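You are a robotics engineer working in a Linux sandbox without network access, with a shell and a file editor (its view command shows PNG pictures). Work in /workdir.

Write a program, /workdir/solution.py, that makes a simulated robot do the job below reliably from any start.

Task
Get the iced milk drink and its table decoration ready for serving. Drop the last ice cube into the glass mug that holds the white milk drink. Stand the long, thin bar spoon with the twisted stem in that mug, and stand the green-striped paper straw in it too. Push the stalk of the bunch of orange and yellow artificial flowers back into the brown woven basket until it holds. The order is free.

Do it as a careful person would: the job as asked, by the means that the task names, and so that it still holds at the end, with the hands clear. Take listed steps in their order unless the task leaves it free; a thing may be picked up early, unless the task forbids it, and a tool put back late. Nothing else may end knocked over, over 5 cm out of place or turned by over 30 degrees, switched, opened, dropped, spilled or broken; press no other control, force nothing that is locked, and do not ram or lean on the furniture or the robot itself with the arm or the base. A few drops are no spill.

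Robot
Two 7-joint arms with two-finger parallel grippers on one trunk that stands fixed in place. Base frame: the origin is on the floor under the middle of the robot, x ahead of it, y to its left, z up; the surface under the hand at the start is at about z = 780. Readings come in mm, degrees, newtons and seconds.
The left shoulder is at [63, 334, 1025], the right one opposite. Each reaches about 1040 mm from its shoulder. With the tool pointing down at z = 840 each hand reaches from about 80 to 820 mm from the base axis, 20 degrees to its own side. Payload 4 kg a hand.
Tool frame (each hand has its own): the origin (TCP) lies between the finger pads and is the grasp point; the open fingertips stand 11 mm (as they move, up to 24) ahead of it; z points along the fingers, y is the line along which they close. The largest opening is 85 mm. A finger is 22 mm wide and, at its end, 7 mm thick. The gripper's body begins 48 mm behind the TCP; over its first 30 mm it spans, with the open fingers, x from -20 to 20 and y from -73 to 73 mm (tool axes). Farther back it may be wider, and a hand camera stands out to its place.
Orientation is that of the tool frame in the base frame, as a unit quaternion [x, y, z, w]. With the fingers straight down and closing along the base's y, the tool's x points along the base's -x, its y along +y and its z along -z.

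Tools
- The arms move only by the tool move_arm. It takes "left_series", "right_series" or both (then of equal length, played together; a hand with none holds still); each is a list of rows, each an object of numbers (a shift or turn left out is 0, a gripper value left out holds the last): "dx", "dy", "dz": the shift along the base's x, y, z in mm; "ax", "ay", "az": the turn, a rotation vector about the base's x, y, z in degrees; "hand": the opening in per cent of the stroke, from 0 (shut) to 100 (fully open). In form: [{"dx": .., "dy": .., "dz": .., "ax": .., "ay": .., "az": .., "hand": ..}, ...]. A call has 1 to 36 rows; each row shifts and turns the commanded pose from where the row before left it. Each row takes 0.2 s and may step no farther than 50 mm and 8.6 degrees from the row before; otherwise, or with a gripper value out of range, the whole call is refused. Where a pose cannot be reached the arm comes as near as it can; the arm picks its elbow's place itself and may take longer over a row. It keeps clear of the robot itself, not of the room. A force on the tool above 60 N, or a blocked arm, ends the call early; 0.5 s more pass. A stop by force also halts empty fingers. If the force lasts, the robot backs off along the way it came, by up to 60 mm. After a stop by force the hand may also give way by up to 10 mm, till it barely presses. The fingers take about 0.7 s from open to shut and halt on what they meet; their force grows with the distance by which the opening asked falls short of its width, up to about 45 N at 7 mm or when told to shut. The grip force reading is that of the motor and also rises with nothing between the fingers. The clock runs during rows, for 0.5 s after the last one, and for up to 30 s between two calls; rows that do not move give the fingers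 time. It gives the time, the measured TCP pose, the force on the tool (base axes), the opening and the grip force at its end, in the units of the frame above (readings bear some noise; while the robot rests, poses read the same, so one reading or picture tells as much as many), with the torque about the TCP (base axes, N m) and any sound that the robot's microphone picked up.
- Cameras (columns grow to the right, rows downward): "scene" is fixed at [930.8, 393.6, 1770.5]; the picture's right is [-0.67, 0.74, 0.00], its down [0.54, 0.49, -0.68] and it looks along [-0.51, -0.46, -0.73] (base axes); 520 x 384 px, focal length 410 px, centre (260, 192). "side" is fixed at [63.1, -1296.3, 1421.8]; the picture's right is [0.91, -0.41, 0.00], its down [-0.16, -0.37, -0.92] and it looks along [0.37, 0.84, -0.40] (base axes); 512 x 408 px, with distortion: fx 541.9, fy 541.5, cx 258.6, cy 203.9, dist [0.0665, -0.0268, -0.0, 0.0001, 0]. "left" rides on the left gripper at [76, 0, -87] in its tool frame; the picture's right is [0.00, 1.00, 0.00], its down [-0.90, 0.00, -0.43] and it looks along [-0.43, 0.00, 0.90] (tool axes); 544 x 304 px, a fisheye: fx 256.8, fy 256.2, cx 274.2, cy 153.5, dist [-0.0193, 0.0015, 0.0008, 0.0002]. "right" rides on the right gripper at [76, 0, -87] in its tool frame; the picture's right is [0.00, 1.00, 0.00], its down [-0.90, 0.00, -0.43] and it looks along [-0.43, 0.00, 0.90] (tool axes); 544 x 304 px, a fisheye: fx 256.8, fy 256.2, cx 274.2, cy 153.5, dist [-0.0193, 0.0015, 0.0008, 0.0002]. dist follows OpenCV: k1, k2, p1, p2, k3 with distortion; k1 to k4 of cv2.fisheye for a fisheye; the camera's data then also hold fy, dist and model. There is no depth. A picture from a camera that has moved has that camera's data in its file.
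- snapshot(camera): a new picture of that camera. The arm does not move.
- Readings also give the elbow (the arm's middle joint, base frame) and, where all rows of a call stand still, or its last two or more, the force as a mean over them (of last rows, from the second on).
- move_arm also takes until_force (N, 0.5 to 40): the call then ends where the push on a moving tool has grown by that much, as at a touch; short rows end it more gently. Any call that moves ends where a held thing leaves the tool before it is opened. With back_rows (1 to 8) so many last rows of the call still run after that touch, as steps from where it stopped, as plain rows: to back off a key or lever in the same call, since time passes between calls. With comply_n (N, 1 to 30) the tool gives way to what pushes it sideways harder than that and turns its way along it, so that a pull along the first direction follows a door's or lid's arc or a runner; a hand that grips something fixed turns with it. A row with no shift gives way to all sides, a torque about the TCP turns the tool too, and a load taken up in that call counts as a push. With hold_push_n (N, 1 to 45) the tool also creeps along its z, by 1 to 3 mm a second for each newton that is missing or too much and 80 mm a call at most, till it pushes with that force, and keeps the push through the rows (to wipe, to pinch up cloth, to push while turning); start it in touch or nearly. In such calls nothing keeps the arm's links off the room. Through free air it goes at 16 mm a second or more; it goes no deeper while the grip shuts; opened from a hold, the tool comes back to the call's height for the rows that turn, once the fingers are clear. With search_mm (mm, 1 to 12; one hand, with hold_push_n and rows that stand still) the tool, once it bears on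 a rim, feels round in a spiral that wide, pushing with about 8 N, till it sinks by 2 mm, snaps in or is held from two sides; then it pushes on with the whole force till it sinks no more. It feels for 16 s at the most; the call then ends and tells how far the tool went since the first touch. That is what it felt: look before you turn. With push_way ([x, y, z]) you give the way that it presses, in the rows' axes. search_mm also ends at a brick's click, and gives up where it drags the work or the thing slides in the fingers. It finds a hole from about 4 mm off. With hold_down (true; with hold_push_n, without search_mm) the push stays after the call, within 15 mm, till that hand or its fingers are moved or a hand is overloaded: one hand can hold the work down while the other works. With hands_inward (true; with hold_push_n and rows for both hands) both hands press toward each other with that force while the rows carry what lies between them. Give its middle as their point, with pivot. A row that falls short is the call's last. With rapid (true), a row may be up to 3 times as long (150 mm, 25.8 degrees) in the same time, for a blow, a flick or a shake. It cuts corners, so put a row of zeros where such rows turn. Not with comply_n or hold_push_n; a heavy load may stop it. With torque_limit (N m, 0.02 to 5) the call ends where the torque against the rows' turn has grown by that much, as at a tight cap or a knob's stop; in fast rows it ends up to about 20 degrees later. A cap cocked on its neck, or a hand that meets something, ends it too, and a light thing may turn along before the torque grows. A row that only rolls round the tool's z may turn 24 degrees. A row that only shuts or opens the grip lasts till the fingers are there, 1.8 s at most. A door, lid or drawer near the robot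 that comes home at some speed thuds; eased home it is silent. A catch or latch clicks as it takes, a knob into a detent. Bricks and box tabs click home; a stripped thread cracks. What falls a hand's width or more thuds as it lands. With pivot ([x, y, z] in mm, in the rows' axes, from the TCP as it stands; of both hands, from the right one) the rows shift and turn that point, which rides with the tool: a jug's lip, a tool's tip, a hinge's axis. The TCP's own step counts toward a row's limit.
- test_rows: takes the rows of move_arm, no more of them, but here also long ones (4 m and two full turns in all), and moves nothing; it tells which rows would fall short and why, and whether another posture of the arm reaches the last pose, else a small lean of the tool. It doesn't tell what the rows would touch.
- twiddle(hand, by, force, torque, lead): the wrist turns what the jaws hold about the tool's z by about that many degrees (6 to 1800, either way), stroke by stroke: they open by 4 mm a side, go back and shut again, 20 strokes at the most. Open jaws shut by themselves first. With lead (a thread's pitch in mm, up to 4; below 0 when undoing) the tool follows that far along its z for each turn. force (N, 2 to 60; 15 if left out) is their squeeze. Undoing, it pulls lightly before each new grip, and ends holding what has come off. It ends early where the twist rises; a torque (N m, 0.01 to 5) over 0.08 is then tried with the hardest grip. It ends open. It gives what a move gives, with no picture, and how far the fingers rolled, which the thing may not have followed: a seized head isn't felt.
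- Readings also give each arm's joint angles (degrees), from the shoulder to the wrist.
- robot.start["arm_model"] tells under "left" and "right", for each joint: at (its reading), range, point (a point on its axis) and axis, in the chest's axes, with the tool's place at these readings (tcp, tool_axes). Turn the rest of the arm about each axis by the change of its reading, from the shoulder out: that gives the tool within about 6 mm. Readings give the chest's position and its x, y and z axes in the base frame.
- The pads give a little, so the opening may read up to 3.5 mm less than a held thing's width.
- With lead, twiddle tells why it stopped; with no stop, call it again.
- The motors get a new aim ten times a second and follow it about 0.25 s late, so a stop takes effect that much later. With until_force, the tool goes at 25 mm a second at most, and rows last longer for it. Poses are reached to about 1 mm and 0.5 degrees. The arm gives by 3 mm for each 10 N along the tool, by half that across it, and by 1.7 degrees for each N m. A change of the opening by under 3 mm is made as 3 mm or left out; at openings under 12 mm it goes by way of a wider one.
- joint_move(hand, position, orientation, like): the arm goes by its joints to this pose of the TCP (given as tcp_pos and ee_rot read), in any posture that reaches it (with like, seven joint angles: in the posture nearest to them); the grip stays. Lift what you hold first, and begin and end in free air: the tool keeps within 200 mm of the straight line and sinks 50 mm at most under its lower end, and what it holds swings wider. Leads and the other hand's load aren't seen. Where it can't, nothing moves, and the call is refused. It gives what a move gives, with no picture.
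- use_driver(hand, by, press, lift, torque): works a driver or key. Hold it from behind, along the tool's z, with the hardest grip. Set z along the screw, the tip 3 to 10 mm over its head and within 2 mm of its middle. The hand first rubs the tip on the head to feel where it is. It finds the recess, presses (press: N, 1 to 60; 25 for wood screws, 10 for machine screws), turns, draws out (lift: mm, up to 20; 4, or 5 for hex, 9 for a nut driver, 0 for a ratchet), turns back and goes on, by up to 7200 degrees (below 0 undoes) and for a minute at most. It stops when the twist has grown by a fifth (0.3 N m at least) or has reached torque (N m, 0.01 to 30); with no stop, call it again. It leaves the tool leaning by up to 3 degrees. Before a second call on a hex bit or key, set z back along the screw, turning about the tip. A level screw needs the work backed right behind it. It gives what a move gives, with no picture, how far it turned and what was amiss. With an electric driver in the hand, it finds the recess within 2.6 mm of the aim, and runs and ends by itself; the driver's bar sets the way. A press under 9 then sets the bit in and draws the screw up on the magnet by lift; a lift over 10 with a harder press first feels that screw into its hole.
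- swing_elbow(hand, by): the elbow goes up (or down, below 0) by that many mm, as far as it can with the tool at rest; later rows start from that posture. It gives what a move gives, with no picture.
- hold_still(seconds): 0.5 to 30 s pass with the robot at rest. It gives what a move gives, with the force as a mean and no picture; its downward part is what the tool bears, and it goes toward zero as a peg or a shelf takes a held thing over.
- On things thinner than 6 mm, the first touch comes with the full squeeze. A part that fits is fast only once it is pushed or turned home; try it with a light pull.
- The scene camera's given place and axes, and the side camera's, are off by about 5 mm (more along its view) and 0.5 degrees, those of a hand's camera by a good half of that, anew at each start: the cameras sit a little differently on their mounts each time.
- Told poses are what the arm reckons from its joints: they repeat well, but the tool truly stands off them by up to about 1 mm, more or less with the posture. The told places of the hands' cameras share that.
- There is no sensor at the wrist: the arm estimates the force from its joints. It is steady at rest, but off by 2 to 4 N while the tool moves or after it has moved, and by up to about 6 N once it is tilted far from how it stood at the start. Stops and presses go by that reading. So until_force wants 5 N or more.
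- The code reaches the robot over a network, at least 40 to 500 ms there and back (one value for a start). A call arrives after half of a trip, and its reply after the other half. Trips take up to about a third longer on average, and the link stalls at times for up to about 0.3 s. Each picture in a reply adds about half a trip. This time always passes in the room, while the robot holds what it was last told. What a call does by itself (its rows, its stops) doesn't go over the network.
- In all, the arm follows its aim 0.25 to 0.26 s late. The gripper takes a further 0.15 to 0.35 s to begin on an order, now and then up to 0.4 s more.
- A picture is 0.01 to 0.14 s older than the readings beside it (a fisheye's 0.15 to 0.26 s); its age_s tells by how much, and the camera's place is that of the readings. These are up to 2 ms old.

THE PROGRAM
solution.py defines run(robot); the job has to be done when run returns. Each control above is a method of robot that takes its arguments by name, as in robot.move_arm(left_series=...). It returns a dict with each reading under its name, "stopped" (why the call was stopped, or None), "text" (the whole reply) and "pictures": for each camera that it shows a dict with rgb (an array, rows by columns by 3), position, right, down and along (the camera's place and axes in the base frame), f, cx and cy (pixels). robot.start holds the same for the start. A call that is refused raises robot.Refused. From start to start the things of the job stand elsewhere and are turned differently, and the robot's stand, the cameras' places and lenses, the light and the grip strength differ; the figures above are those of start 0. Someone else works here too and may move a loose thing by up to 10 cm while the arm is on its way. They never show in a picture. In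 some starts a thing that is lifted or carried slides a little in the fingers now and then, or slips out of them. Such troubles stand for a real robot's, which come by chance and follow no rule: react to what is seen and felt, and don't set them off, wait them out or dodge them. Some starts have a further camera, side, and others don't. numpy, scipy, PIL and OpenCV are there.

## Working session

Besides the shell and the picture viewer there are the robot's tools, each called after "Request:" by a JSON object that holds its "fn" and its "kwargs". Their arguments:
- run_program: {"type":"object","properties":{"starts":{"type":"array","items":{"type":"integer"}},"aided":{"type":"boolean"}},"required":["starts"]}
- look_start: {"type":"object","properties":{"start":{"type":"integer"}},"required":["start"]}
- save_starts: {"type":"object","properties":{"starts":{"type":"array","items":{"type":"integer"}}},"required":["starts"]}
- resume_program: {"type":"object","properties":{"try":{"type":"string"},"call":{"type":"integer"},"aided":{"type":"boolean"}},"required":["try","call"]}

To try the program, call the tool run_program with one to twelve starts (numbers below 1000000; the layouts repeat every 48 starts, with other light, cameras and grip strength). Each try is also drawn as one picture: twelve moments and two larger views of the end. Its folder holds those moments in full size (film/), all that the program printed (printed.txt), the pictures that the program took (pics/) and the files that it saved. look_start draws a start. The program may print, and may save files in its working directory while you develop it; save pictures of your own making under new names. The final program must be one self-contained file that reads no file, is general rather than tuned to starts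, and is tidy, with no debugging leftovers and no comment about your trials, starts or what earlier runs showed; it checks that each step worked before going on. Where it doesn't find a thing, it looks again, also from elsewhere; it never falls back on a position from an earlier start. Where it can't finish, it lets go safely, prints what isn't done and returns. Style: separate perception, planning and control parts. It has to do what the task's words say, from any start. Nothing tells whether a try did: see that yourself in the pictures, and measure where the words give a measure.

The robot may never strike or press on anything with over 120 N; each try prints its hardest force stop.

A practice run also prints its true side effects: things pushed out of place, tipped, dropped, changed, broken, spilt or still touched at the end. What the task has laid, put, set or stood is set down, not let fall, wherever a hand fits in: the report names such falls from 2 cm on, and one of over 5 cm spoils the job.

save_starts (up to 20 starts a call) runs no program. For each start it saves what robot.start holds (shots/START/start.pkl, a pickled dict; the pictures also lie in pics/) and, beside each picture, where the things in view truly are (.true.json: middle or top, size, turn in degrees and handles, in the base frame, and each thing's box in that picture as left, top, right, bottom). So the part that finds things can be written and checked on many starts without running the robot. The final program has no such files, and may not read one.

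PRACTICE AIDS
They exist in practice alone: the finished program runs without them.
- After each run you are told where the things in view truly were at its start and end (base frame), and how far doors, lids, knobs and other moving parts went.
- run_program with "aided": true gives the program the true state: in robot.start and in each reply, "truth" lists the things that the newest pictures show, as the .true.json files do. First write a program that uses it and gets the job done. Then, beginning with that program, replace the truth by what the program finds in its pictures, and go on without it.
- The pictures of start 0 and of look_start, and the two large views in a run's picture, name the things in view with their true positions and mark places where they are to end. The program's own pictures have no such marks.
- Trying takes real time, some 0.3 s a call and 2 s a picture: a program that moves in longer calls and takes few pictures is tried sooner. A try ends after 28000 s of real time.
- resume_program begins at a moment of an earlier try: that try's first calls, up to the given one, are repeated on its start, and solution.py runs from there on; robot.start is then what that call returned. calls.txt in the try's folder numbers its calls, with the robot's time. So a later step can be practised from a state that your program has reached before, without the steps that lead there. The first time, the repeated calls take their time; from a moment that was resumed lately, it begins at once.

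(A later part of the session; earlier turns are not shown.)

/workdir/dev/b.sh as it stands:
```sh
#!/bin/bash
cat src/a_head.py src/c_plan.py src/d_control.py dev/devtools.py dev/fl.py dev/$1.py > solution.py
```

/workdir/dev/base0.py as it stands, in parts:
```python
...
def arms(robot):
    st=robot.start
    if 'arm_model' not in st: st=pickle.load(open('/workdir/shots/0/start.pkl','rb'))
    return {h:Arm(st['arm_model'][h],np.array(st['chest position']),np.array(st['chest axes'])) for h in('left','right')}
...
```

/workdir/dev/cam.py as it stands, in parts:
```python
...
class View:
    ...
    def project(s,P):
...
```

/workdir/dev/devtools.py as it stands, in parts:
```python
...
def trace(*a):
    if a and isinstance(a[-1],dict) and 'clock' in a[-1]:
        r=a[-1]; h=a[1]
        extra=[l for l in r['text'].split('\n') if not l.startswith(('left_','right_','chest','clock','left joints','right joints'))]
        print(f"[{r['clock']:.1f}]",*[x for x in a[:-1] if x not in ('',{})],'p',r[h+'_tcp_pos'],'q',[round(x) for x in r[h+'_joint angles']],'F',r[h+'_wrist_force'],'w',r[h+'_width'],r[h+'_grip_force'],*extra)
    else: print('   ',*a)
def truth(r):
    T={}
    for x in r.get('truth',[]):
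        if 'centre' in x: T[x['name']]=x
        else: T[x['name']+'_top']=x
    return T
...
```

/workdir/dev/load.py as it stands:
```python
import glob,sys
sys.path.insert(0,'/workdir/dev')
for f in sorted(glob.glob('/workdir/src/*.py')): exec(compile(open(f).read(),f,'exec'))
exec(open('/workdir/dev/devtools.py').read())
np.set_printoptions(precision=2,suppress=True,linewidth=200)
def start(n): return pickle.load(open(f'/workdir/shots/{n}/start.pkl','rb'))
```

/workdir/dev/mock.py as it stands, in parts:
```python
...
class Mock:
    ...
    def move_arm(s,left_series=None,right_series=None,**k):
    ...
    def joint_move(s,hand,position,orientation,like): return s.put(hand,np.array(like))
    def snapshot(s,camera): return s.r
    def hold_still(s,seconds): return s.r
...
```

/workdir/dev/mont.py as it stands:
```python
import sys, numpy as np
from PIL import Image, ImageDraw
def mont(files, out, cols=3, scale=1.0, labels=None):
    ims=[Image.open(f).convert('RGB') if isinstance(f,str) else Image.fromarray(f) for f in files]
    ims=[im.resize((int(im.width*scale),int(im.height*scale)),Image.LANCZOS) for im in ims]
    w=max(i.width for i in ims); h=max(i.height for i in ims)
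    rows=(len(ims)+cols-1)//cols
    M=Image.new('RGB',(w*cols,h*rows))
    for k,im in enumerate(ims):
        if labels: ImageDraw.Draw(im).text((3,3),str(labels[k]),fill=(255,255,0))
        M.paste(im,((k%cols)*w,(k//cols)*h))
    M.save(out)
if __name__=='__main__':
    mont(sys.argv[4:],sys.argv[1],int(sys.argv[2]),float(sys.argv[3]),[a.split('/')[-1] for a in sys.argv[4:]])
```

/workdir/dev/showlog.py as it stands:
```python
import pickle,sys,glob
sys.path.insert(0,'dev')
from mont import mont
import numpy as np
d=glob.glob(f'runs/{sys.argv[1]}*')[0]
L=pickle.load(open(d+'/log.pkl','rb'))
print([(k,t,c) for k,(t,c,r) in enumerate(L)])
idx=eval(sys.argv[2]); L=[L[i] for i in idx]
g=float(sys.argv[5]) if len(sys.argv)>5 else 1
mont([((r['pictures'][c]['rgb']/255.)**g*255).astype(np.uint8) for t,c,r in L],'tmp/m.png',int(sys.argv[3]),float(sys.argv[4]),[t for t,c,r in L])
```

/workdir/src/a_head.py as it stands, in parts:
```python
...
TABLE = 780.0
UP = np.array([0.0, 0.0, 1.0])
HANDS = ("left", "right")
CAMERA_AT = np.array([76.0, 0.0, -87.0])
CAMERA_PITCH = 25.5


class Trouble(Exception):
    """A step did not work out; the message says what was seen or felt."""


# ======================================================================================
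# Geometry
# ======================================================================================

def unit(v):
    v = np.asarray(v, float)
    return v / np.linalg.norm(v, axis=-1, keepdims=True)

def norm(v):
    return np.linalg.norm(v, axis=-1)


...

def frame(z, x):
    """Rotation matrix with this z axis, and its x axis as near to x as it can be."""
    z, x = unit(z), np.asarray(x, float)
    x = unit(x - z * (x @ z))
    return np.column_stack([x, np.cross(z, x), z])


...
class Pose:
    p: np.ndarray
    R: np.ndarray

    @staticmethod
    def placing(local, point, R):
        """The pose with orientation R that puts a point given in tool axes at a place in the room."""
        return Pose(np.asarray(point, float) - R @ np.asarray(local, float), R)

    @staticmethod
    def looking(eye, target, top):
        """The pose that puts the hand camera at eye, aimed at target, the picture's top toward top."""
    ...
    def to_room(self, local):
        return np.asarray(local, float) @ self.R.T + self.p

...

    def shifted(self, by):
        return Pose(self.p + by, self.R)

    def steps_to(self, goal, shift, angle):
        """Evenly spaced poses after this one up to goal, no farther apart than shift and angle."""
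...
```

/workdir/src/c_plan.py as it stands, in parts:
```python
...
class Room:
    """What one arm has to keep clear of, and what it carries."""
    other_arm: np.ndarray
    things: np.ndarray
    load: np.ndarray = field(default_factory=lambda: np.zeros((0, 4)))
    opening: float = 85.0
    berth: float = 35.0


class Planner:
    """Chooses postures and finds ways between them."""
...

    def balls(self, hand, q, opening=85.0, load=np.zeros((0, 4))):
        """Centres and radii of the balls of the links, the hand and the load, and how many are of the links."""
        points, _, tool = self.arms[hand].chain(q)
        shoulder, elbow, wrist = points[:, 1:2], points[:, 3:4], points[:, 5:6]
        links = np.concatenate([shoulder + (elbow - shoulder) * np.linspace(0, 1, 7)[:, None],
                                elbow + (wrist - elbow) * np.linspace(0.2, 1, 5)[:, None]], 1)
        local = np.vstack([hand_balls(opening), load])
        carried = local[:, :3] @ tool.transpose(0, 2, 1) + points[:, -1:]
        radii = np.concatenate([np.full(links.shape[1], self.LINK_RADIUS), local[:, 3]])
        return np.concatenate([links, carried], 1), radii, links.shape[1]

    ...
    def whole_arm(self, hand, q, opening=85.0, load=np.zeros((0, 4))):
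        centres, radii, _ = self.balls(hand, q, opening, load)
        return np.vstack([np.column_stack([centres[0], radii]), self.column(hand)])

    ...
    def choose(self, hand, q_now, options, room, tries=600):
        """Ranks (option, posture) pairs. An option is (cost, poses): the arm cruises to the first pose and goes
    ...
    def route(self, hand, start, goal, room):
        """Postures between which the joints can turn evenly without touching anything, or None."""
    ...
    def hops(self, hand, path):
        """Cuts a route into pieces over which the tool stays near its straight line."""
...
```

```bash
cd /workdir && cat > dev/t9.py <<'EOF'
exec(open('dev/load.py').read()); exec(open('dev/fl.py').read())
import json
for n in range(48):
    T=truth({'truth':json.load(open(f'shots/{n}/pics/000_scene.true.json'))['things']})
    for c in ('side','left','right'):
        for k,v in truth({'truth':json.load(open(f'shots/{n}/pics/000_{c}.true.json'))['things']}).items(): T.setdefault(k,v)
    b=np.array(T['woven flower basket']['centre']); m=T['glass mug_top']['top']; f=T['artificial flower bunch']['centre']; t=T['clear plastic tub']['centre']; s=T['bar spoon']; w=T['paper straw']
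    print(n,'B',b[:2].astype(int),'d',int(norm(b[:2]-[63,334])),'M',np.int0(m[:2]) if 0 else np.array(m[:2],int),'F',np.array(f[:2],int),'tub',np.array(t[:2],int),'sp',np.array(s['centre'][:2],int),int(s['yaw']),'st',np.array(w['centre'][:2],int),int(w['yaw']))
EOF
python dev/t9.py
```

```text
0 B [ 783 -237] d 918 M [385 -59] F [428 204] tub [650   0] sp [ 327 -378] 113 st [ 485 -302] -46
1 B [ 570 -158] d 706 M [399 107] F [478 254] tub [700  50] sp [ 357 -211] 102 st [ 450 -405] -70
2 B [ 944 -150] d 1005 M [528  12] F [528 254] tub [750  50] sp [ 387 -325] -105 st [ 537 -252] 94
3 B [ 774 -133] d 850 M [311  14] F [428 304] tub [650 100] sp [ 352 -412] -41 st [ 465 -115] -169Traceback (most recent call last):
  File "/workdir/dev/t9.py", line 7, in <module>
    b=np.array(T['woven flower basket']['centre']); m=T['glass mug_top']['top']; f=T['artificial flower bunch']['centre']; t=T['clear plastic tub']['centre']; s=T['bar spoon']; w=T['paper straw']
                                                                                                                             ~^^^^^^^^^^^^^^^^^^^^^
KeyError: 'clear plastic tub'
```

```bash
cd /workdir && cat > dev/lay.py <<'EOF'
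import json,pickle
def layout(n):
    T={}
    for c in ('scene','side','left','right'):
        for x in json.load(open(f'/workdir/shots/{n}/pics/000_{c}.true.json'))['things']:
            T.setdefault(x['name']+('' if 'centre' in x else '_top'),x)
    f=T['artificial flower bunch']['centre']
    T.setdefault('clear plastic tub',{'name':'clear plastic tub','centre':[f[0]+222,f[1]-204,812],'yaw':-88})
    return T
EOF
cat > dev/t9.py <<'EOF'
exec(open('dev/load.py').read()); exec(open('dev/fl.py').read()); exec(open('dev/lay.py').read())
I=lambda v:'%d,%d'%(v[0],v[1])
for n in range(48):
    T=layout(n)
    b=np.array(T['woven flower basket']['centre']); m=T['glass mug_top']['top']; f=T['artificial flower bunch']['centre']; t=T['clear plastic tub']['centre']; s=T['bar spoon']; w=T['paper straw']
    print(n,'B',I(b),int(norm(b[:2]-[63,334])),'M',I(m),'F',I(f),'tub',I(t),'sp',I(s['centre']),int(s['yaw']),'st',I(w['centre']),int(w['yaw']))
EOF
python dev/t9.py
```

```text
0 B 783,-237 918 M 385,-59 F 428,204 tub 650,0 sp 327,-378 113 st 485,-302 -46
1 B 570,-158 706 M 399,107 F 478,254 tub 700,50 sp 357,-211 102 st 450,-405 -70
2 B 944,-150 1005 M 528,12 F 528,254 tub 750,50 sp 387,-325 -105 st 537,-252 94
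3 B 774,-133 850 M 311,14 F 428,304 tub 650,100 sp 352,-412 -41 st 465,-115 -169
4 B 867,-129 927 M 371,76 F 478,304 tub 700,100 sp 443,-215 0 st 449,-339 -110
5 B 597,-241 784 M 404,-18 F 428,204 tub 650,0 sp 360,-497 -87 st 301,-191 -83
6 B 865,-102 912 M 400,50 F 478,304 tub 700,100 sp 381,-379 -54 st 496,-140 118
7 B 582,-221 759 M 350,34 F 428,254 tub 650,50 sp 307,-358 72 st 364,-150 -15
8 B 657,-208 804 M 334,-28 F 428,254 tub 650,50 sp 376,-302 43 st 481,-146 -163
9 B 939,-119 986 M 450,68 F 528,304 tub 750,100 sp 437,-293 -97 st 590,-85 77
10 B 798,-163 887 M 456,-58 F 528,254 tub 750,50 sp 426,-318 -69 st 571,-227 -106
11 B 842,-125 904 M 365,175 F 478,304 tub 700,100 sp 339,-130 73 st 525,-195 77
12 B 695,-193 822 M 363,41 F 428,254 tub 650,50 sp 282,-324 84 st 501,-254 -40
13 B 763,-166 860 M 491,128 F 423,249 tub 645,45 sp 398,-320 112 st 505,-308 -105
14 B 885,-165 961 M 355,123 F 478,254 tub 700,50 sp 340,-320 107 st 540,-198 -33
15 B 658,-120 748 M 382,123 F 478,304 tub 700,100 sp 354,-145 74 st 467,-133 106
16 B 581,-185 733 M 309,61 F 428,254 tub 650,50 sp 283,-369 -92 st 409,-345 134
17 B 828,-190 927 M 546,-64 F 478,254 tub 700,50 sp 334,-448 -76 st 529,-203 -48
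18 B 870,-184 958 M 527,129 F 479,258 tub 701,54 sp 553,-443 94 st 551,-172 71Traceback (most recent call last):
  File "/workdir/dev/t9.py", line 4, in <module>
    T=layout(n)
  File "<string>", line 7, in layout
KeyError: 'artificial flower bunch'
```

```bash
cd /workdir && cat > dev/lay.py <<'EOF'
import json,pickle
def layout(n):
    T={}
    for c in ('scene','side','left','right'):
        for x in json.load(open(f'/workdir/shots/{n}/pics/000_{c}.true.json'))['things']:
            T.setdefault(x['name']+('' if 'centre' in x else '_top'),x)
    if 'ice cube' in T: o=np.array(T['ice cube']['centre'])-[772,-374,796]
    elif 'clear plastic tub' in T: o=np.array(T['clear plastic tub']['centre'])-[650,0,812]
    else: o=np.array(T['artificial flower bunch']['centre'])-[428,204,836]
    T.setdefault('ice cube',{'name':'ice cube','centre':list(o+[772,-374,796]),'yaw':143})
    T.setdefault('artificial flower bunch',{'name':'artificial flower bunch','centre':list(o+[428,204,836]),'yaw':-138,'tilt':55,'foot_top_z':[715,957]})
    T.setdefault('clear plastic tub',{'name':'clear plastic tub','centre':list(o+[650,0,812]),'yaw':-88})
    return T
EOF
cat > dev/t9.py <<'EOF'
exec(open('dev/load.py').read()); exec(open('dev/fl.py').read()); exec(open('dev/lay.py').read())
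I=lambda v:'%d,%d'%(v[0],v[1])
for n in range(19,48):
    T=layout(n)
    try:
      b=np.array(T['woven flower basket']['centre']); m=T['glass mug_top']['top']; f=T['artificial flower bunch']['centre']; t=T['clear plastic tub']['centre']; s=T['bar spoon']; w=T['paper straw']
      print(n,'B',I(b),int(norm(b[:2]-[63,334])),'M',I(m),'F',I(f),'tub',I(t),'sp',I(s['centre']),int(s['yaw']),'st',I(w['centre']),int(w['yaw']))
    except KeyError as e: print(n,e)
EOF
python dev/t9.py
```

```text
19 B 635,-226 800 M 470,-12 F 478,254 tub 700,50 sp 339,-456 80 st 487,-471 -76
20 B 929,-126 980 M 497,66 F 528,304 tub 750,100 sp 386,-175 95 st 587,-192 -5
21 B 757,-136 838 M 447,128 F 428,304 tub 650,100 sp 391,-90 173 st 432,-300 -66
22 B 870,-132 931 M 345,-80 F 478,304 tub 700,100 sp 378,-297 64 st 552,-135 40
23 B 651,-192 788 M 447,20 F 478,254 tub 700,50 sp 424,-314 98 st 490,-168 81
24 B 851,-194 948 M 462,93 F 478,254 tub 700,50 sp 397,-298 112 st 520,-207 93
25 B 664,-163 779 M 383,71 F 478,254 tub 700,50 sp 437,-73 152 st 470,-269 -51
26 B 685,-202 821 M 385,9 F 428,254 tub 650,50 sp 377,-239 -157 st 481,-148 178
27 B 585,-277 803 M 423,-35 F 478,204 tub 700,0 sp 327,-291 -81 st 461,-382 74
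28 B 851,-177 939 M 389,63 F 478,254 tub 700,50 sp 388,-375 77 st 490,-327 -112
29 B 580,-228 763 M 363,44 F 478,254 tub 700,50 sp 338,-198 86 st 461,-423 -78
30 'glass mug_top'
31 B 856,-181 945 M 495,50 F 478,254 tub 700,50 sp 407,-123 -174 st 424,-432 4
32 B 680,-198 814 M 345,129 F 428,254 tub 650,50 sp 347,-411 76 st 501,-73 -95
33 B 755,-211 880 M 429,99 F 528,204 tub 750,0 sp 395,-289 101 st 584,-204 106
34 B 692,-184 814 M 475,1 F 478,254 tub 700,50 sp 353,-221 -87 st 488,-170 150
35 B 705,-223 849 M 458,-4 F 478,254 tub 700,50 sp 401,-258 105 st 553,-199 -39
36 B 660,-233 823 M 383,9 F 478,204 tub 700,0 sp 396,-337 -71 st 381,-147 -160
37 B 645,-271 839 M 447,-46 F 428,204 tub 650,0 sp 319,-335 -115 st 463,-249 -67
38 B 935,-104 975 M 473,108 F 528,304 tub 750,99 sp 470,-429 -89 st 507,-138 -92
39 B 719,-183 835 M 425,-117 F 528,254 tub 750,50 sp 408,-354 62 st 545,-162 -65
40 B 650,-160 767 M 396,102 F 428,254 tub 650,50 sp 308,-250 -69 st 452,-246 -122
41 B 810,-175 903 M 473,86 F 478,254 tub 700,50 sp 416,-276 -97 st 505,-247 67
42 B 619,-205 774 M 471,84 F 478,254 tub 700,50 sp 422,-480 -100 st 365,-74 -44
43 B 839,-160 919 M 471,79 F 478,254 tub 700,50 sp 362,-156 -94 st 484,-268 36
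44 B 818,-231 943 M 563,-36 F 528,204 tub 750,-1 sp 377,-87 92 st 479,-227 80
45 B 942,-149 1002 M 404,145 F 528,254 tub 750,50 sp 394,-457 79 st 550,-184 -144
46 B 644,-206 793 M 308,-3 F 428,204 tub 650,0 sp 366,-365 -104 st 483,-357 -93
47 B 523,-142 661 M 390,69 F 428,304 tub 650,100 sp 359,-195 -103 st 445,-345 85
```

```bash
cd /workdir && rm -f tmp/m.png && python dev/showlog.py 037 "[0,1,4,6,7,9,10,14]" 2 1.15
```

```text
[(0, 'ice hover', 'right'), (1, 'ice near', 'right'), (2, 'ice shut', 'right'), (3, 'ice up', 'right'), (4, 'over mug', 'right'), (5, 'dropped', 'right'), (6, 'above', 'right'), (7, 'hover', 'right'), (8, 'at', 'right'), (9, 'up', 'right'), (10, 'over mug', 'right'), (11, 'in', 'right'), (12, 'away', 'right'), (13, 'hover', 'right'), (14, 'at', 'right'), (15, 'up', 'right'), (16, 'over mug', 'right'), (17, 'in', 'right'), (18, 'away', 'right'), (19, '', 'side')]
```

View /workdir/tmp/m.png

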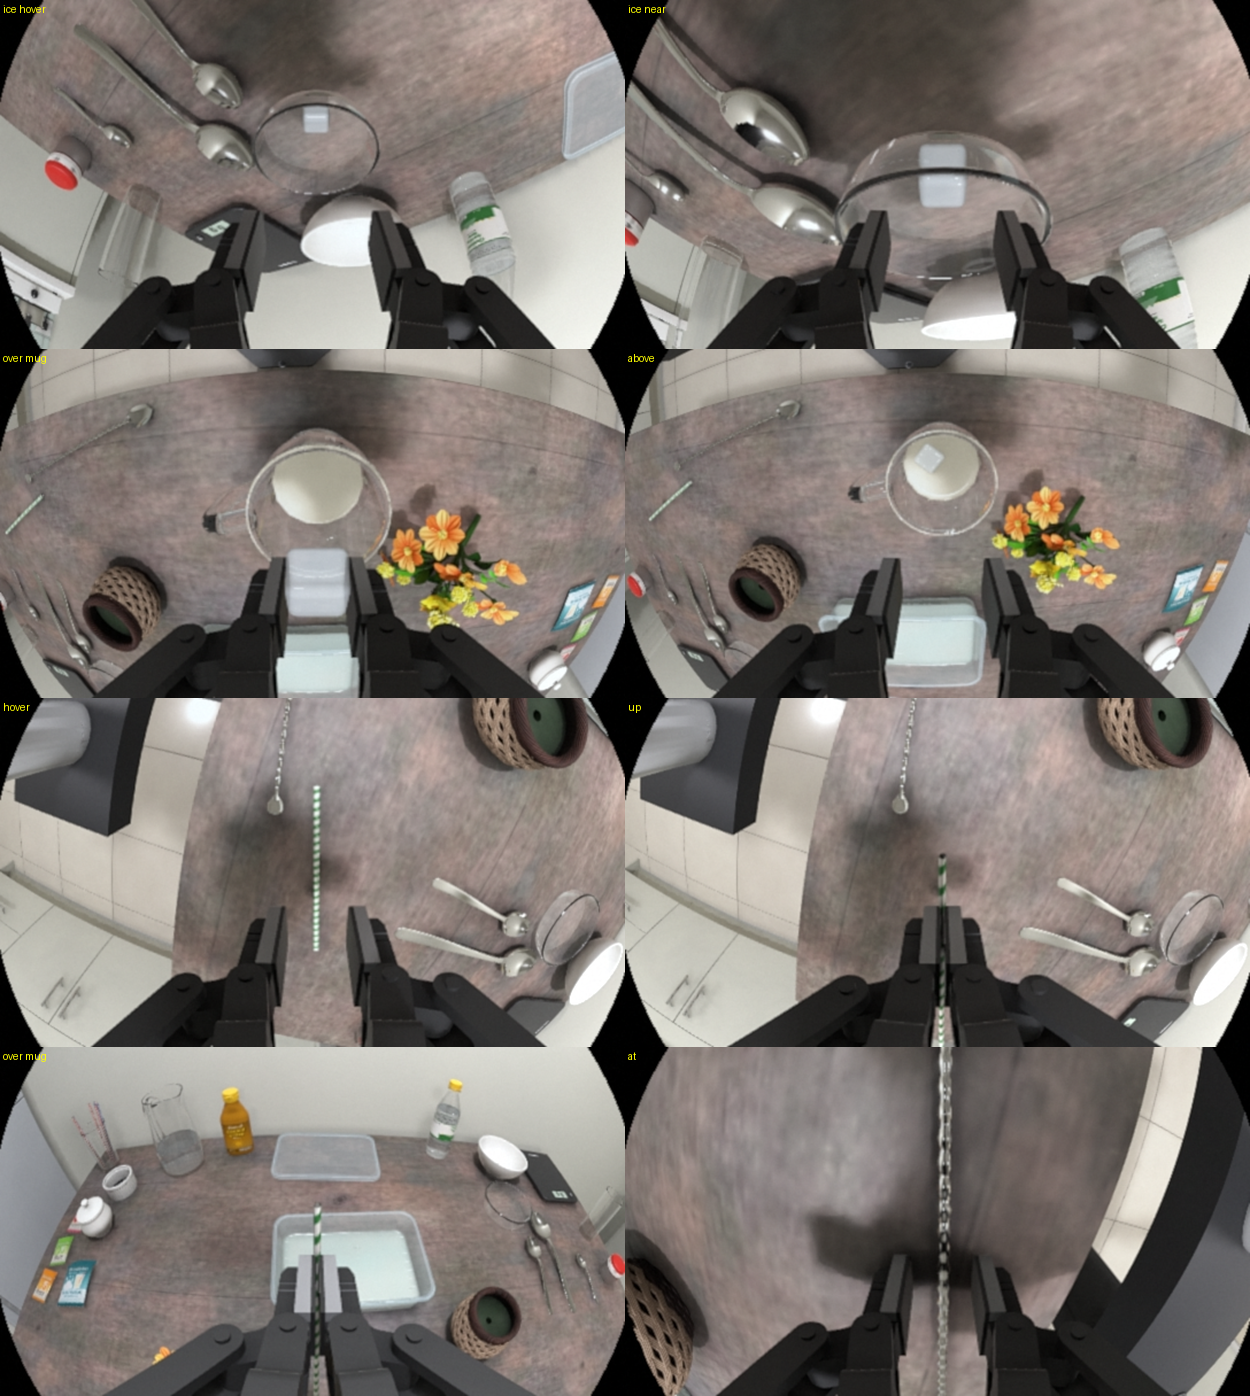

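```bash
cd /workdir && df -h . | tail -1; du -sh runs; ls runs/037_start1/pics | head -20; cat runs/037_start1/pics/*_right.json | head -c 700; echo; python - <<'EOF'
import pickle
L=pickle.load(open('runs/037_start1/log.pkl','rb'))
r=L[0][2]; print(r.keys()); print({k:v for k,v in r['pictures']['right'].items() if k!='rgb'}); print(r['text'][:600])
EOF
```

```text
/dev/vda        252G  2.0G   80G   3% /
443M	runs
000_left.json
000_left.png
000_right.json
000_right.png
000_scene.json
000_scene.png
000_side.json
000_side.png
017_right.json
017_right.png
019_right.json
019_right.png
022_right.json
022_right.png
025_right.json
025_right.png
029_right.json
029_right.png
033_right.json
033_right.png
{"position": [238.7, -205.5, 1284.9], "right": [-0.0001, 1.0, 0.0011], "down": [0.9026, -0.0004, 0.4304], "along": [0.4304, 0.001, -0.9026], "f": 256.8, "cx": 274.2, "cy": 153.5, "fy": 256.2, "dist": [-0.0193, 0.0015, 0.0008, 0.0002], "model": "fisheye", "age_s": 0.225}{"position": [668.4, -208.3, 1030.7], "right": [0.6024, 0.7982, 0.0039], "down": [0.5065, -0.3861, 0.771], "along": [0.6169, -0.4625, -0.6368], "f": 256.8, "cx": 274.2, "cy": 153.5, "fy": 256.2, "dist": [-0.0193, 0.0015, 0.0008, 0.0002], "model": "fisheye", "age_s": 0.237}{"position": [715.9, -244.2, 903.1], "right": [0.6027, 0.798, 0.0043], "down": [0.5064, -0.3866, 0.7708], "along": [0.6168, -0.4623, -0.6371], "f": 256.8, "c
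dict_keys(['stopped', 'text', 'taken', 'truth', 'pictures'])
{'position': array([ 668.4, -208.3, 1030.7]), 'right': array([0.6024, 0.7982, 0.0039]), 'down': array([ 0.5065, -0.3861,  0.771 ]), 'along': array([ 0.6169, -0.4625, -0.6368]), 'f': 256.8, 'cx': 274.2, 'cy': 153.5, 'fy': 256.2, 'dist': array([-0.0193,  0.0015,  0.0008,  0.0002]), 'model': 'fisheye', 'age_s': 0.237}
taken
```

```bash
cd /workdir && rm -f tmp/m.png && python dev/showlog.py 025_start1/ "[0,1,2,3,4,5]" 2 1.2; cat dev/hull.py | head -40
```

```text
exec(open('dev/load.py').read())
from cam import *; from mont import mont
L=pickle.load(open(glob.glob('runs/014*/log.pkl')[0],'rb'))
# flower frame: u = out at psi=0 (-z tool), s = -x tool ; v = s x u
g=np.mgrid[-110:111:2.5,-110:111:2.5,40:160:2.5].reshape(3,-1).T
tool=np.column_stack([28-g[:,2], -g[:,1], 12-g[:,0]])
votes=np.zeros(len(g)); seen=np.zeros(len(g)); col=np.zeros((len(g),3))
for t,c,r in L[1:]:
    v=View(r['pictures'][c]); P=Pose(*r['lp'])
    im=cv2.GaussianBlur(v.rgb.astype(np.float32),(0,0),.7)+8
    m=((np.maximum(im[...,0],im[...,1])-im[...,2])/im.max(2)>.22)|((im[...,1]-im[...,0])/im.max(2)>.1)
    m=cv2.dilate(m.astype(np.uint8),np.ones((3,3)))
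    dark=im.max(2)<60
    u=np.round(v.project(P.to_room(tool))).astype(int); ok=(u[:,0]>=0)&(u[:,0]<544)&(u[:,1]>=0)&(u[:,1]<304)
    u=np.clip(u,0,[543,303]); mm=m[u[:,1],u[:,0]]>0; dk=dark[u[:,1],u[:,0]]
    votes+=ok&mm; seen+=ok&(mm|~dk); col+=im[u[:,1],u[:,0]]*mm[:,None]
keep=(seen-votes<=1)&(votes>=8)
H=g[keep]; C=col[keep]/votes[keep,None]
np.save('tmp/hull.npy',H); print(len(H),H.min(0),H.max(0))
ims=[];lab=[]
for a,b in ((40,70),(70,90),(90,105),(105,120),(120,135),(135,160)):
    im=np.full((440,440,3),255,np.uint8)
    for R in (25,50,75,100): cv2.circle(im,(220,220),R*2,(190,190,190),1)
    k=(H[:,2]>=a)&(H[:,2]<b)
    for p,cc in zip(H[k],C[k]): cv2.circle(im,(int(220+2*p[0]),int(220-2*p[1])),3,tuple(float(x) for x in cc),-1)
    cv2.putText(im,f's {a}-{b}  u right, v up',(5,430),0,.5,(0,0,0)); ims.append(im)
mont(ims,'tmp/m.png',3)Traceback (most recent call last):
  File "/workdir/dev/showlog.py", line 6, in <module>
    L=pickle.load(open(d+'/log.pkl','rb'))
                  ~~~~^^^^^^^^^^^^^^^^^^^
NotADirectoryError: [Errno 20] Not a directory: 'runs/025_start1/F.pkl/log.pkl'
```

View /workdir/tmp/m.png

```text
The path /workdir/tmp/m.png does not exist. Please provide a valid path.
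```

```bash
cd /workdir && sed -i "s#glob.glob(f'runs/{sys.argv\[1\]}\*')\[0\]#sorted(glob.glob(f'runs/{sys.argv[1]}*'))[0]#" dev/showlog.py && rm -f tmp/m.png && python dev/showlog.py 025_start1 "[0,1,2,3,4,5]" 2 1.2
```

```text
[(0, '0 85', 'left'), (1, '0 55', 'left'), (2, '60 50', 'left'), (3, '-60 50', 'left'), (4, '120 55', 'left'), (5, '-120 60', 'left'), (6, '180 50', 'left')]
```

View /workdir/tmp/m.png

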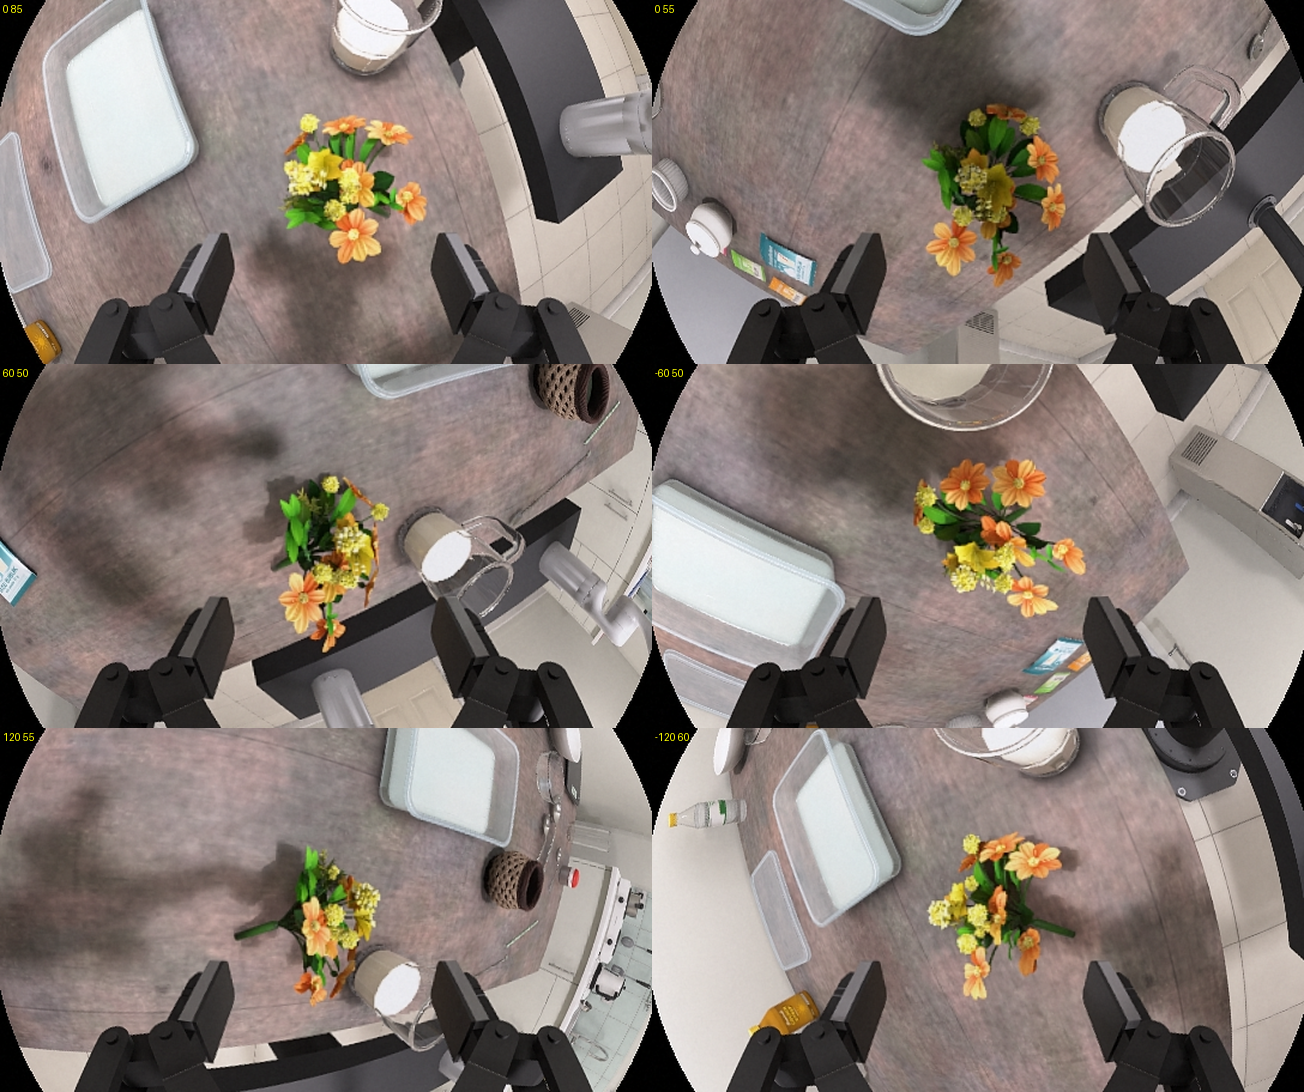

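```bash
cd /workdir && python - <<'EOF'
import re
s=open('src/a_head.py').read()
s=s.replace('''    def shifted(self, by):
        return Pose(self.p + by, self.R)
''','''    def __mul__(self, local):
        return Pose(self.to_room(local.p), self.R @ local.R)

    def inverse(self):
        return Pose(-self.p @ self.R, self.R.T)

    @property
    def z(self):
        return self.R[:, 2]

    def shifted(self, by):
        return Pose(self.p + by, self.R)

    def turned(self, R, about):
        return Pose(about + R @ (self.p - about), R @ self.R)
''')
s=s.replace('''def frame(z, x):''','''def swing(a, b):
    """The least rotation that takes direction a to direction b."""
    return Rotation.align_vectors([b], [a])[0].as_matrix()


def frame(z, x):''')
s=s.replace('''    p: np.ndarray
    R: np.ndarray
''','''    p: np.ndarray
    R: np.ndarray = field(default_factory=lambda: np.eye(3))
''')
s=s.replace('''CAMERA_PITCH = 25.5
''','''CAMERA_PITCH = 25.5

ICE_SIDE, ICE_HEIGHT = 25.0, 22.0
BOWL_RADIUS, BOWL_RIM, BOWL_FLOOR = 69.0, TABLE + 36, TABLE + 5
MUG_RADIUS, MUG_RIM, MUG_FLOOR = 43.0, TABLE + 132, TABLE + 11
MILK_RADIUS, MILK_LEVEL = 37.0, TABLE + 65
BASKET_RIM, FOAM_LEVEL = TABLE + 93, TABLE + 62
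STICK_LENGTH = {"straw": 197.0, "spoon": 290.0}
STALK_RADIUS, STALK_LENGTH = 4.25, 50.0
''')
open('src/a_head.py','w').write(s)
EOF
cat > src/d_control.py <<'EOF'
# ======================================================================================
# Control
# ======================================================================================

class Robot:
    """Moves the arms, keeps the latest readings and knows what each hand carries."""

    STROKE = 85.0

    def __init__(self, robot):
        self.robot = robot
        self.reading = robot.start
        self.planner = Planner(robot.start)
        self.aim = {hand: self.pose(hand) for hand in HANDS}
        self.load = {hand: NOTHING for hand in HANDS}
        self.mount = {hand: np.zeros(6) for hand in HANDS}

    def pose(self, hand):
        rotation = Rotation.from_quat(self.reading[hand + "_ee_rot"]).as_matrix()
        return Pose(np.array(self.reading[hand + "_tcp_pos"]), rotation)

    def joints(self, hand):
        return np.array(self.reading[hand + "_joint angles"])

    def width(self, hand):
        return self.reading[hand + "_width"]

    def squeeze(self, hand):
        return self.reading[hand + "_grip_force"]

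    def heard(self, sound):
        return any(line.startswith("heard") and sound in line for line in self.reading["text"].splitlines())

    def view(self, hand, tag=""):
        self.reading = self.robot.hold_still(seconds=0.5)
        reply = self.robot.snapshot(camera=hand)
        view = View(reply["pictures"][hand], self.pose(hand), self.width(hand), self.mount[hand])
        record(self, view, reply, hand, tag)  # DEV
        return view

    def room(self, hand, things, opening=None, berth=35.0):
        other = other_hand(hand)
        arm = self.planner.whole_arm(other, self.joints(other), self.width(other), self.load[other])
        return Room(arm, things, self.load[hand], self.width(hand) if opening is None else opening, berth)

    def take(self, hand, reply):
        """Keeps the readings of a call that moved a hand; gives the reason if it was stopped."""
        self.reading = reply
        if reply["stopped"]:
            self.aim[hand] = self.pose(hand)
            if "left the tool" in reply["stopped"]:
                raise Trouble(f"a thing slipped out of the {hand} hand")
        return reply["stopped"]

    def send(self, hand, rows, **options):
        reply = self.robot.move_arm(**{hand + "_series": rows}, **options)
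        trace("rows", hand, len(rows), options, reply)  # DEV
        return self.take(hand, reply)

    def feel(self, hand, *goals, step=30.0, **options):
        """Leads the tool through the poses by rows; gives the reason if it was stopped."""
        poses = [self.aim[hand]]
        for goal in goals:
            poses += poses[-1].steps_to(goal, step, min(8.0, step / 3))
        rows = []
        for a, b in zip(poses, poses[1:]):
            values = np.concatenate([b.p - a.p, Rotation.from_matrix(b.R @ a.R.T).as_rotvec(degrees=True)])
            rows.append(dict(zip(("dx", "dy", "dz", "ax", "ay", "az"), map(float, values))))
        for first in range(0, len(rows), 36):
            stopped = self.send(hand, rows[first:first + 36], **options)
            if stopped:
                return stopped
        self.aim[hand] = poses[-1]
        return None

    def move(self, hand, *goals, **options):
        """Leads the tool through the poses by rows, where nothing should be in its way."""
        stopped = self.feel(hand, *goals, **options)
        if stopped:
            raise Trouble(f"the {hand} hand did not get through: {stopped}")

    def grip(self, hand, opening):
        self.send(hand, [{"hand": float(np.clip(100 * opening / self.STROKE, 0, 100))}])
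        return self.width(hand)

    def hop(self, hand, q):
        """Goes to a nearby posture by the joints, or by rows where that is refused; tells whether it got there."""
        goal = self.planner.arms[hand].pose(q)
        try:
            reply = self.robot.joint_move(hand=hand, position=goal.p.tolist(), like=q.tolist(),
                                          orientation=Rotation.from_matrix(goal.R).as_quat().tolist())
        except self.robot.Refused:
            trace("refused")  # DEV
            self.feel(hand, goal)
        else:
            trace("hop", hand, "", "", reply)  # DEV
            self.aim[hand] = goal
            self.take(hand, reply)
        return np.abs(self.joints(hand) - q).max() < 20 and norm(self.pose(hand).p - goal.p) < 10

    def travel(self, hand, options, things, opening=None, berth=35.0):
        """Cruises to the first pose of the best option that can be reached, and gives that option's poses."""
        for attempt in range(4):
            room = self.room(hand, things, opening, berth)
            ranked = self.planner.choose(hand, self.joints(hand), options, room, 600 * (attempt + 1))
            trace("ranked", hand, len(options), [(int(i), round(c)) for i, _, c in ranked[:4]])  # DEV
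            for index, posture, _ in ranked[:5]:
                path = self.planner.route(hand, self.joints(hand), posture, self.room(hand, things))
                if path is None:
                    continue
                if all(self.hop(hand, q) for q in self.planner.hops(hand, path)):
                    return options[index][1]
                break
        raise Unreachable(f"the {hand} arm finds no way to where it is needed")


EOF
python - <<'EOF'
s=open('/workdir/src/a_head.py').read()
s=s.replace('''class Trouble(Exception):
    """A step did not work out; the message says what was seen or felt."""
''','''class Trouble(Exception):
    """A step did not work out; the message says what was seen or felt."""


class Unreachable(Trouble):
    """An arm cannot get to any of the poses offered to it."""


def other_hand(hand):
    return HANDS[1 - HANDS.index(hand)]
''')
s=s.replace('''HANDS = (''','''NOTHING = np.zeros((0, 4))
HANDS = (''')
open('/workdir/src/a_head.py','w').write(s)
s=open('/workdir/src/c_plan.py').read()
s=s.replace('load=np.zeros((0, 4))','load=NOTHING').replace('''    load: np.ndarray = field(default_factory=lambda: np.zeros((0, 4)))
    opening: float = 85.0
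    berth: float = 35.0''','''    load: np.ndarray
    opening: float
    berth: float''')
open('/workdir/src/c_plan.py','w').write(s)
EOF
rm -f tmp/m.png; python dev/showlog.py 034 "[0,1,2,3]" 2 1.2
```

```text
[(0, 'hover', 'right'), (1, 'at', 'right'), (2, 'pinch', 'right'), (3, 'left back 130', 'left'), (4, '', 'left')]
```

View /workdir/tmp/m.png

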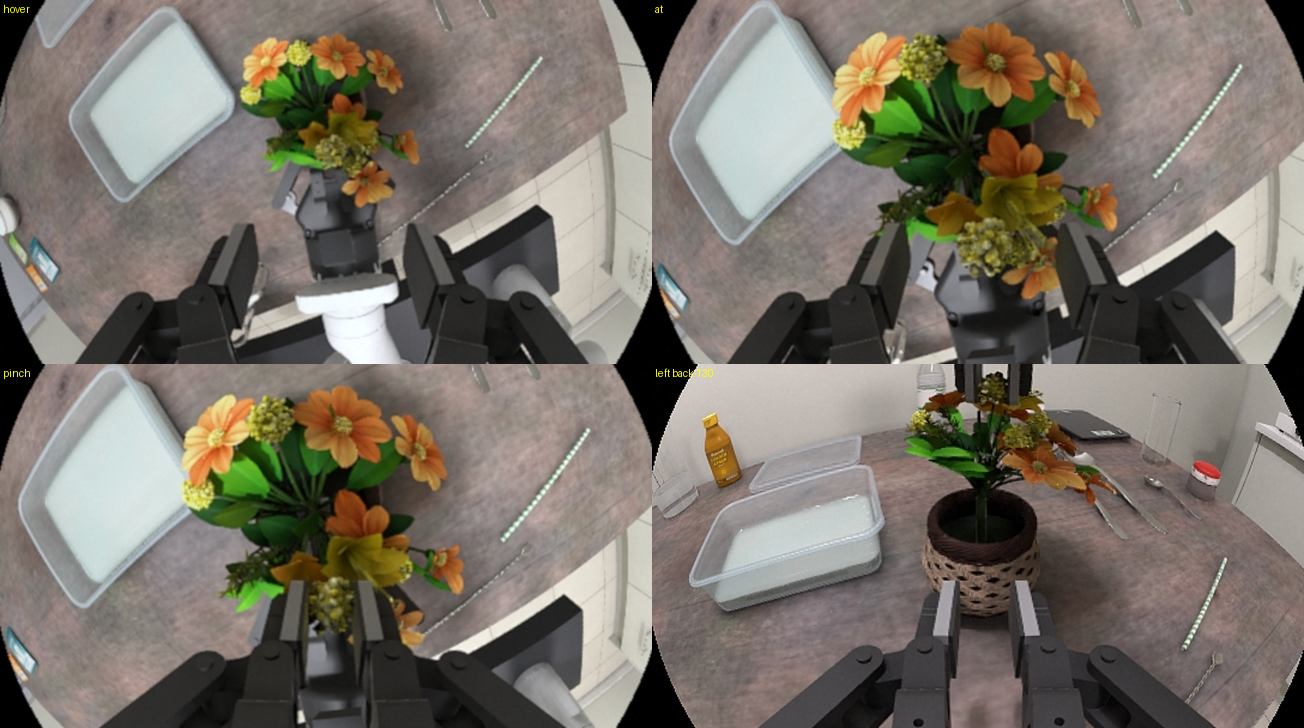

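```bash
cd /workdir && cat > dev/hull2.py <<'EOF'
exec(open('dev/load.py').read())
from cam import View as V; from mont import mont
g=np.mgrid[-110:121:2.5,-110:121:2.5,50:160:2.5].reshape(3,-1).T
O=np.zeros(len(g)); Y=O.copy(); N=O.copy(); B=O.copy()
for d in ('runs/025_start1','runs/025_start13'):
    L=pickle.load(open(d+'/log.pkl','rb')); F=pickle.load(open(d+'/F.pkl','rb')); 
    F=Pose(*F[:2]) if not isinstance(F,Pose) else F
    for t,c,r in L:
        v=V(r['pictures'][c]); im=cv2.GaussianBlur(v.rgb.astype(np.float32),(0,0),.7)+6
        R,G,Bl=im.transpose(2,0,1); sat=(im.max(2)-Bl)/im.max(2); h=(G-Bl)/np.maximum(R-Bl,1)
        o=(sat>.33)&(h<.72)&(R>70); y=(sat>.3)&(h>=.72)&(h<1.12)&(R>70); green=(G>R*1.05)|(im.max(2)<60)
        u=np.clip(np.round(v.project(F.to_room(g))).astype(int),0,[543,303]); k=(u[:,1],u[:,0])
        O+=o[k]; Y+=y[k]; N+=1; B+=~(cv2.dilate((o|y|green).astype(np.uint8),np.ones((2,2)))>0)[k]
keep=(B<=1)&(O+Y>=9); H=g[keep]; C=np.where((O>Y)[keep,None],[255,120,0],[200,200,0])
ims=[]
for a,b in ((50,85),(85,97),(97,109),(109,120),(120,131),(131,160)):
    im=np.full((460,460,3),255,np.uint8)
    for q in range(-100,121,20): cv2.line(im,(220+2*q,0),(220+2*q,460),(150,150,255) if q==0 else (220,220,220)); cv2.line(im,(0,240-2*q),(460,240-2*q),(150,150,255) if q==0 else (220,220,220))
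    k=(H[:,2]>=a)&(H[:,2]<b)
    for p,cc in zip(H[k],C[k]): cv2.circle(im,(int(220+2*p[0]),int(240-2*p[1])),2,tuple(float(x) for x in cc),-1)
    cv2.putText(im,f's {a}-{b}  u right, v up, grid 20',(5,450),0,.5,(0,0,0)); ims.append(im)
mont(ims,'tmp/m.png',3)
EOF
rm -f tmp/m.png; python dev/hull2.py
```

```text
(no output)
```

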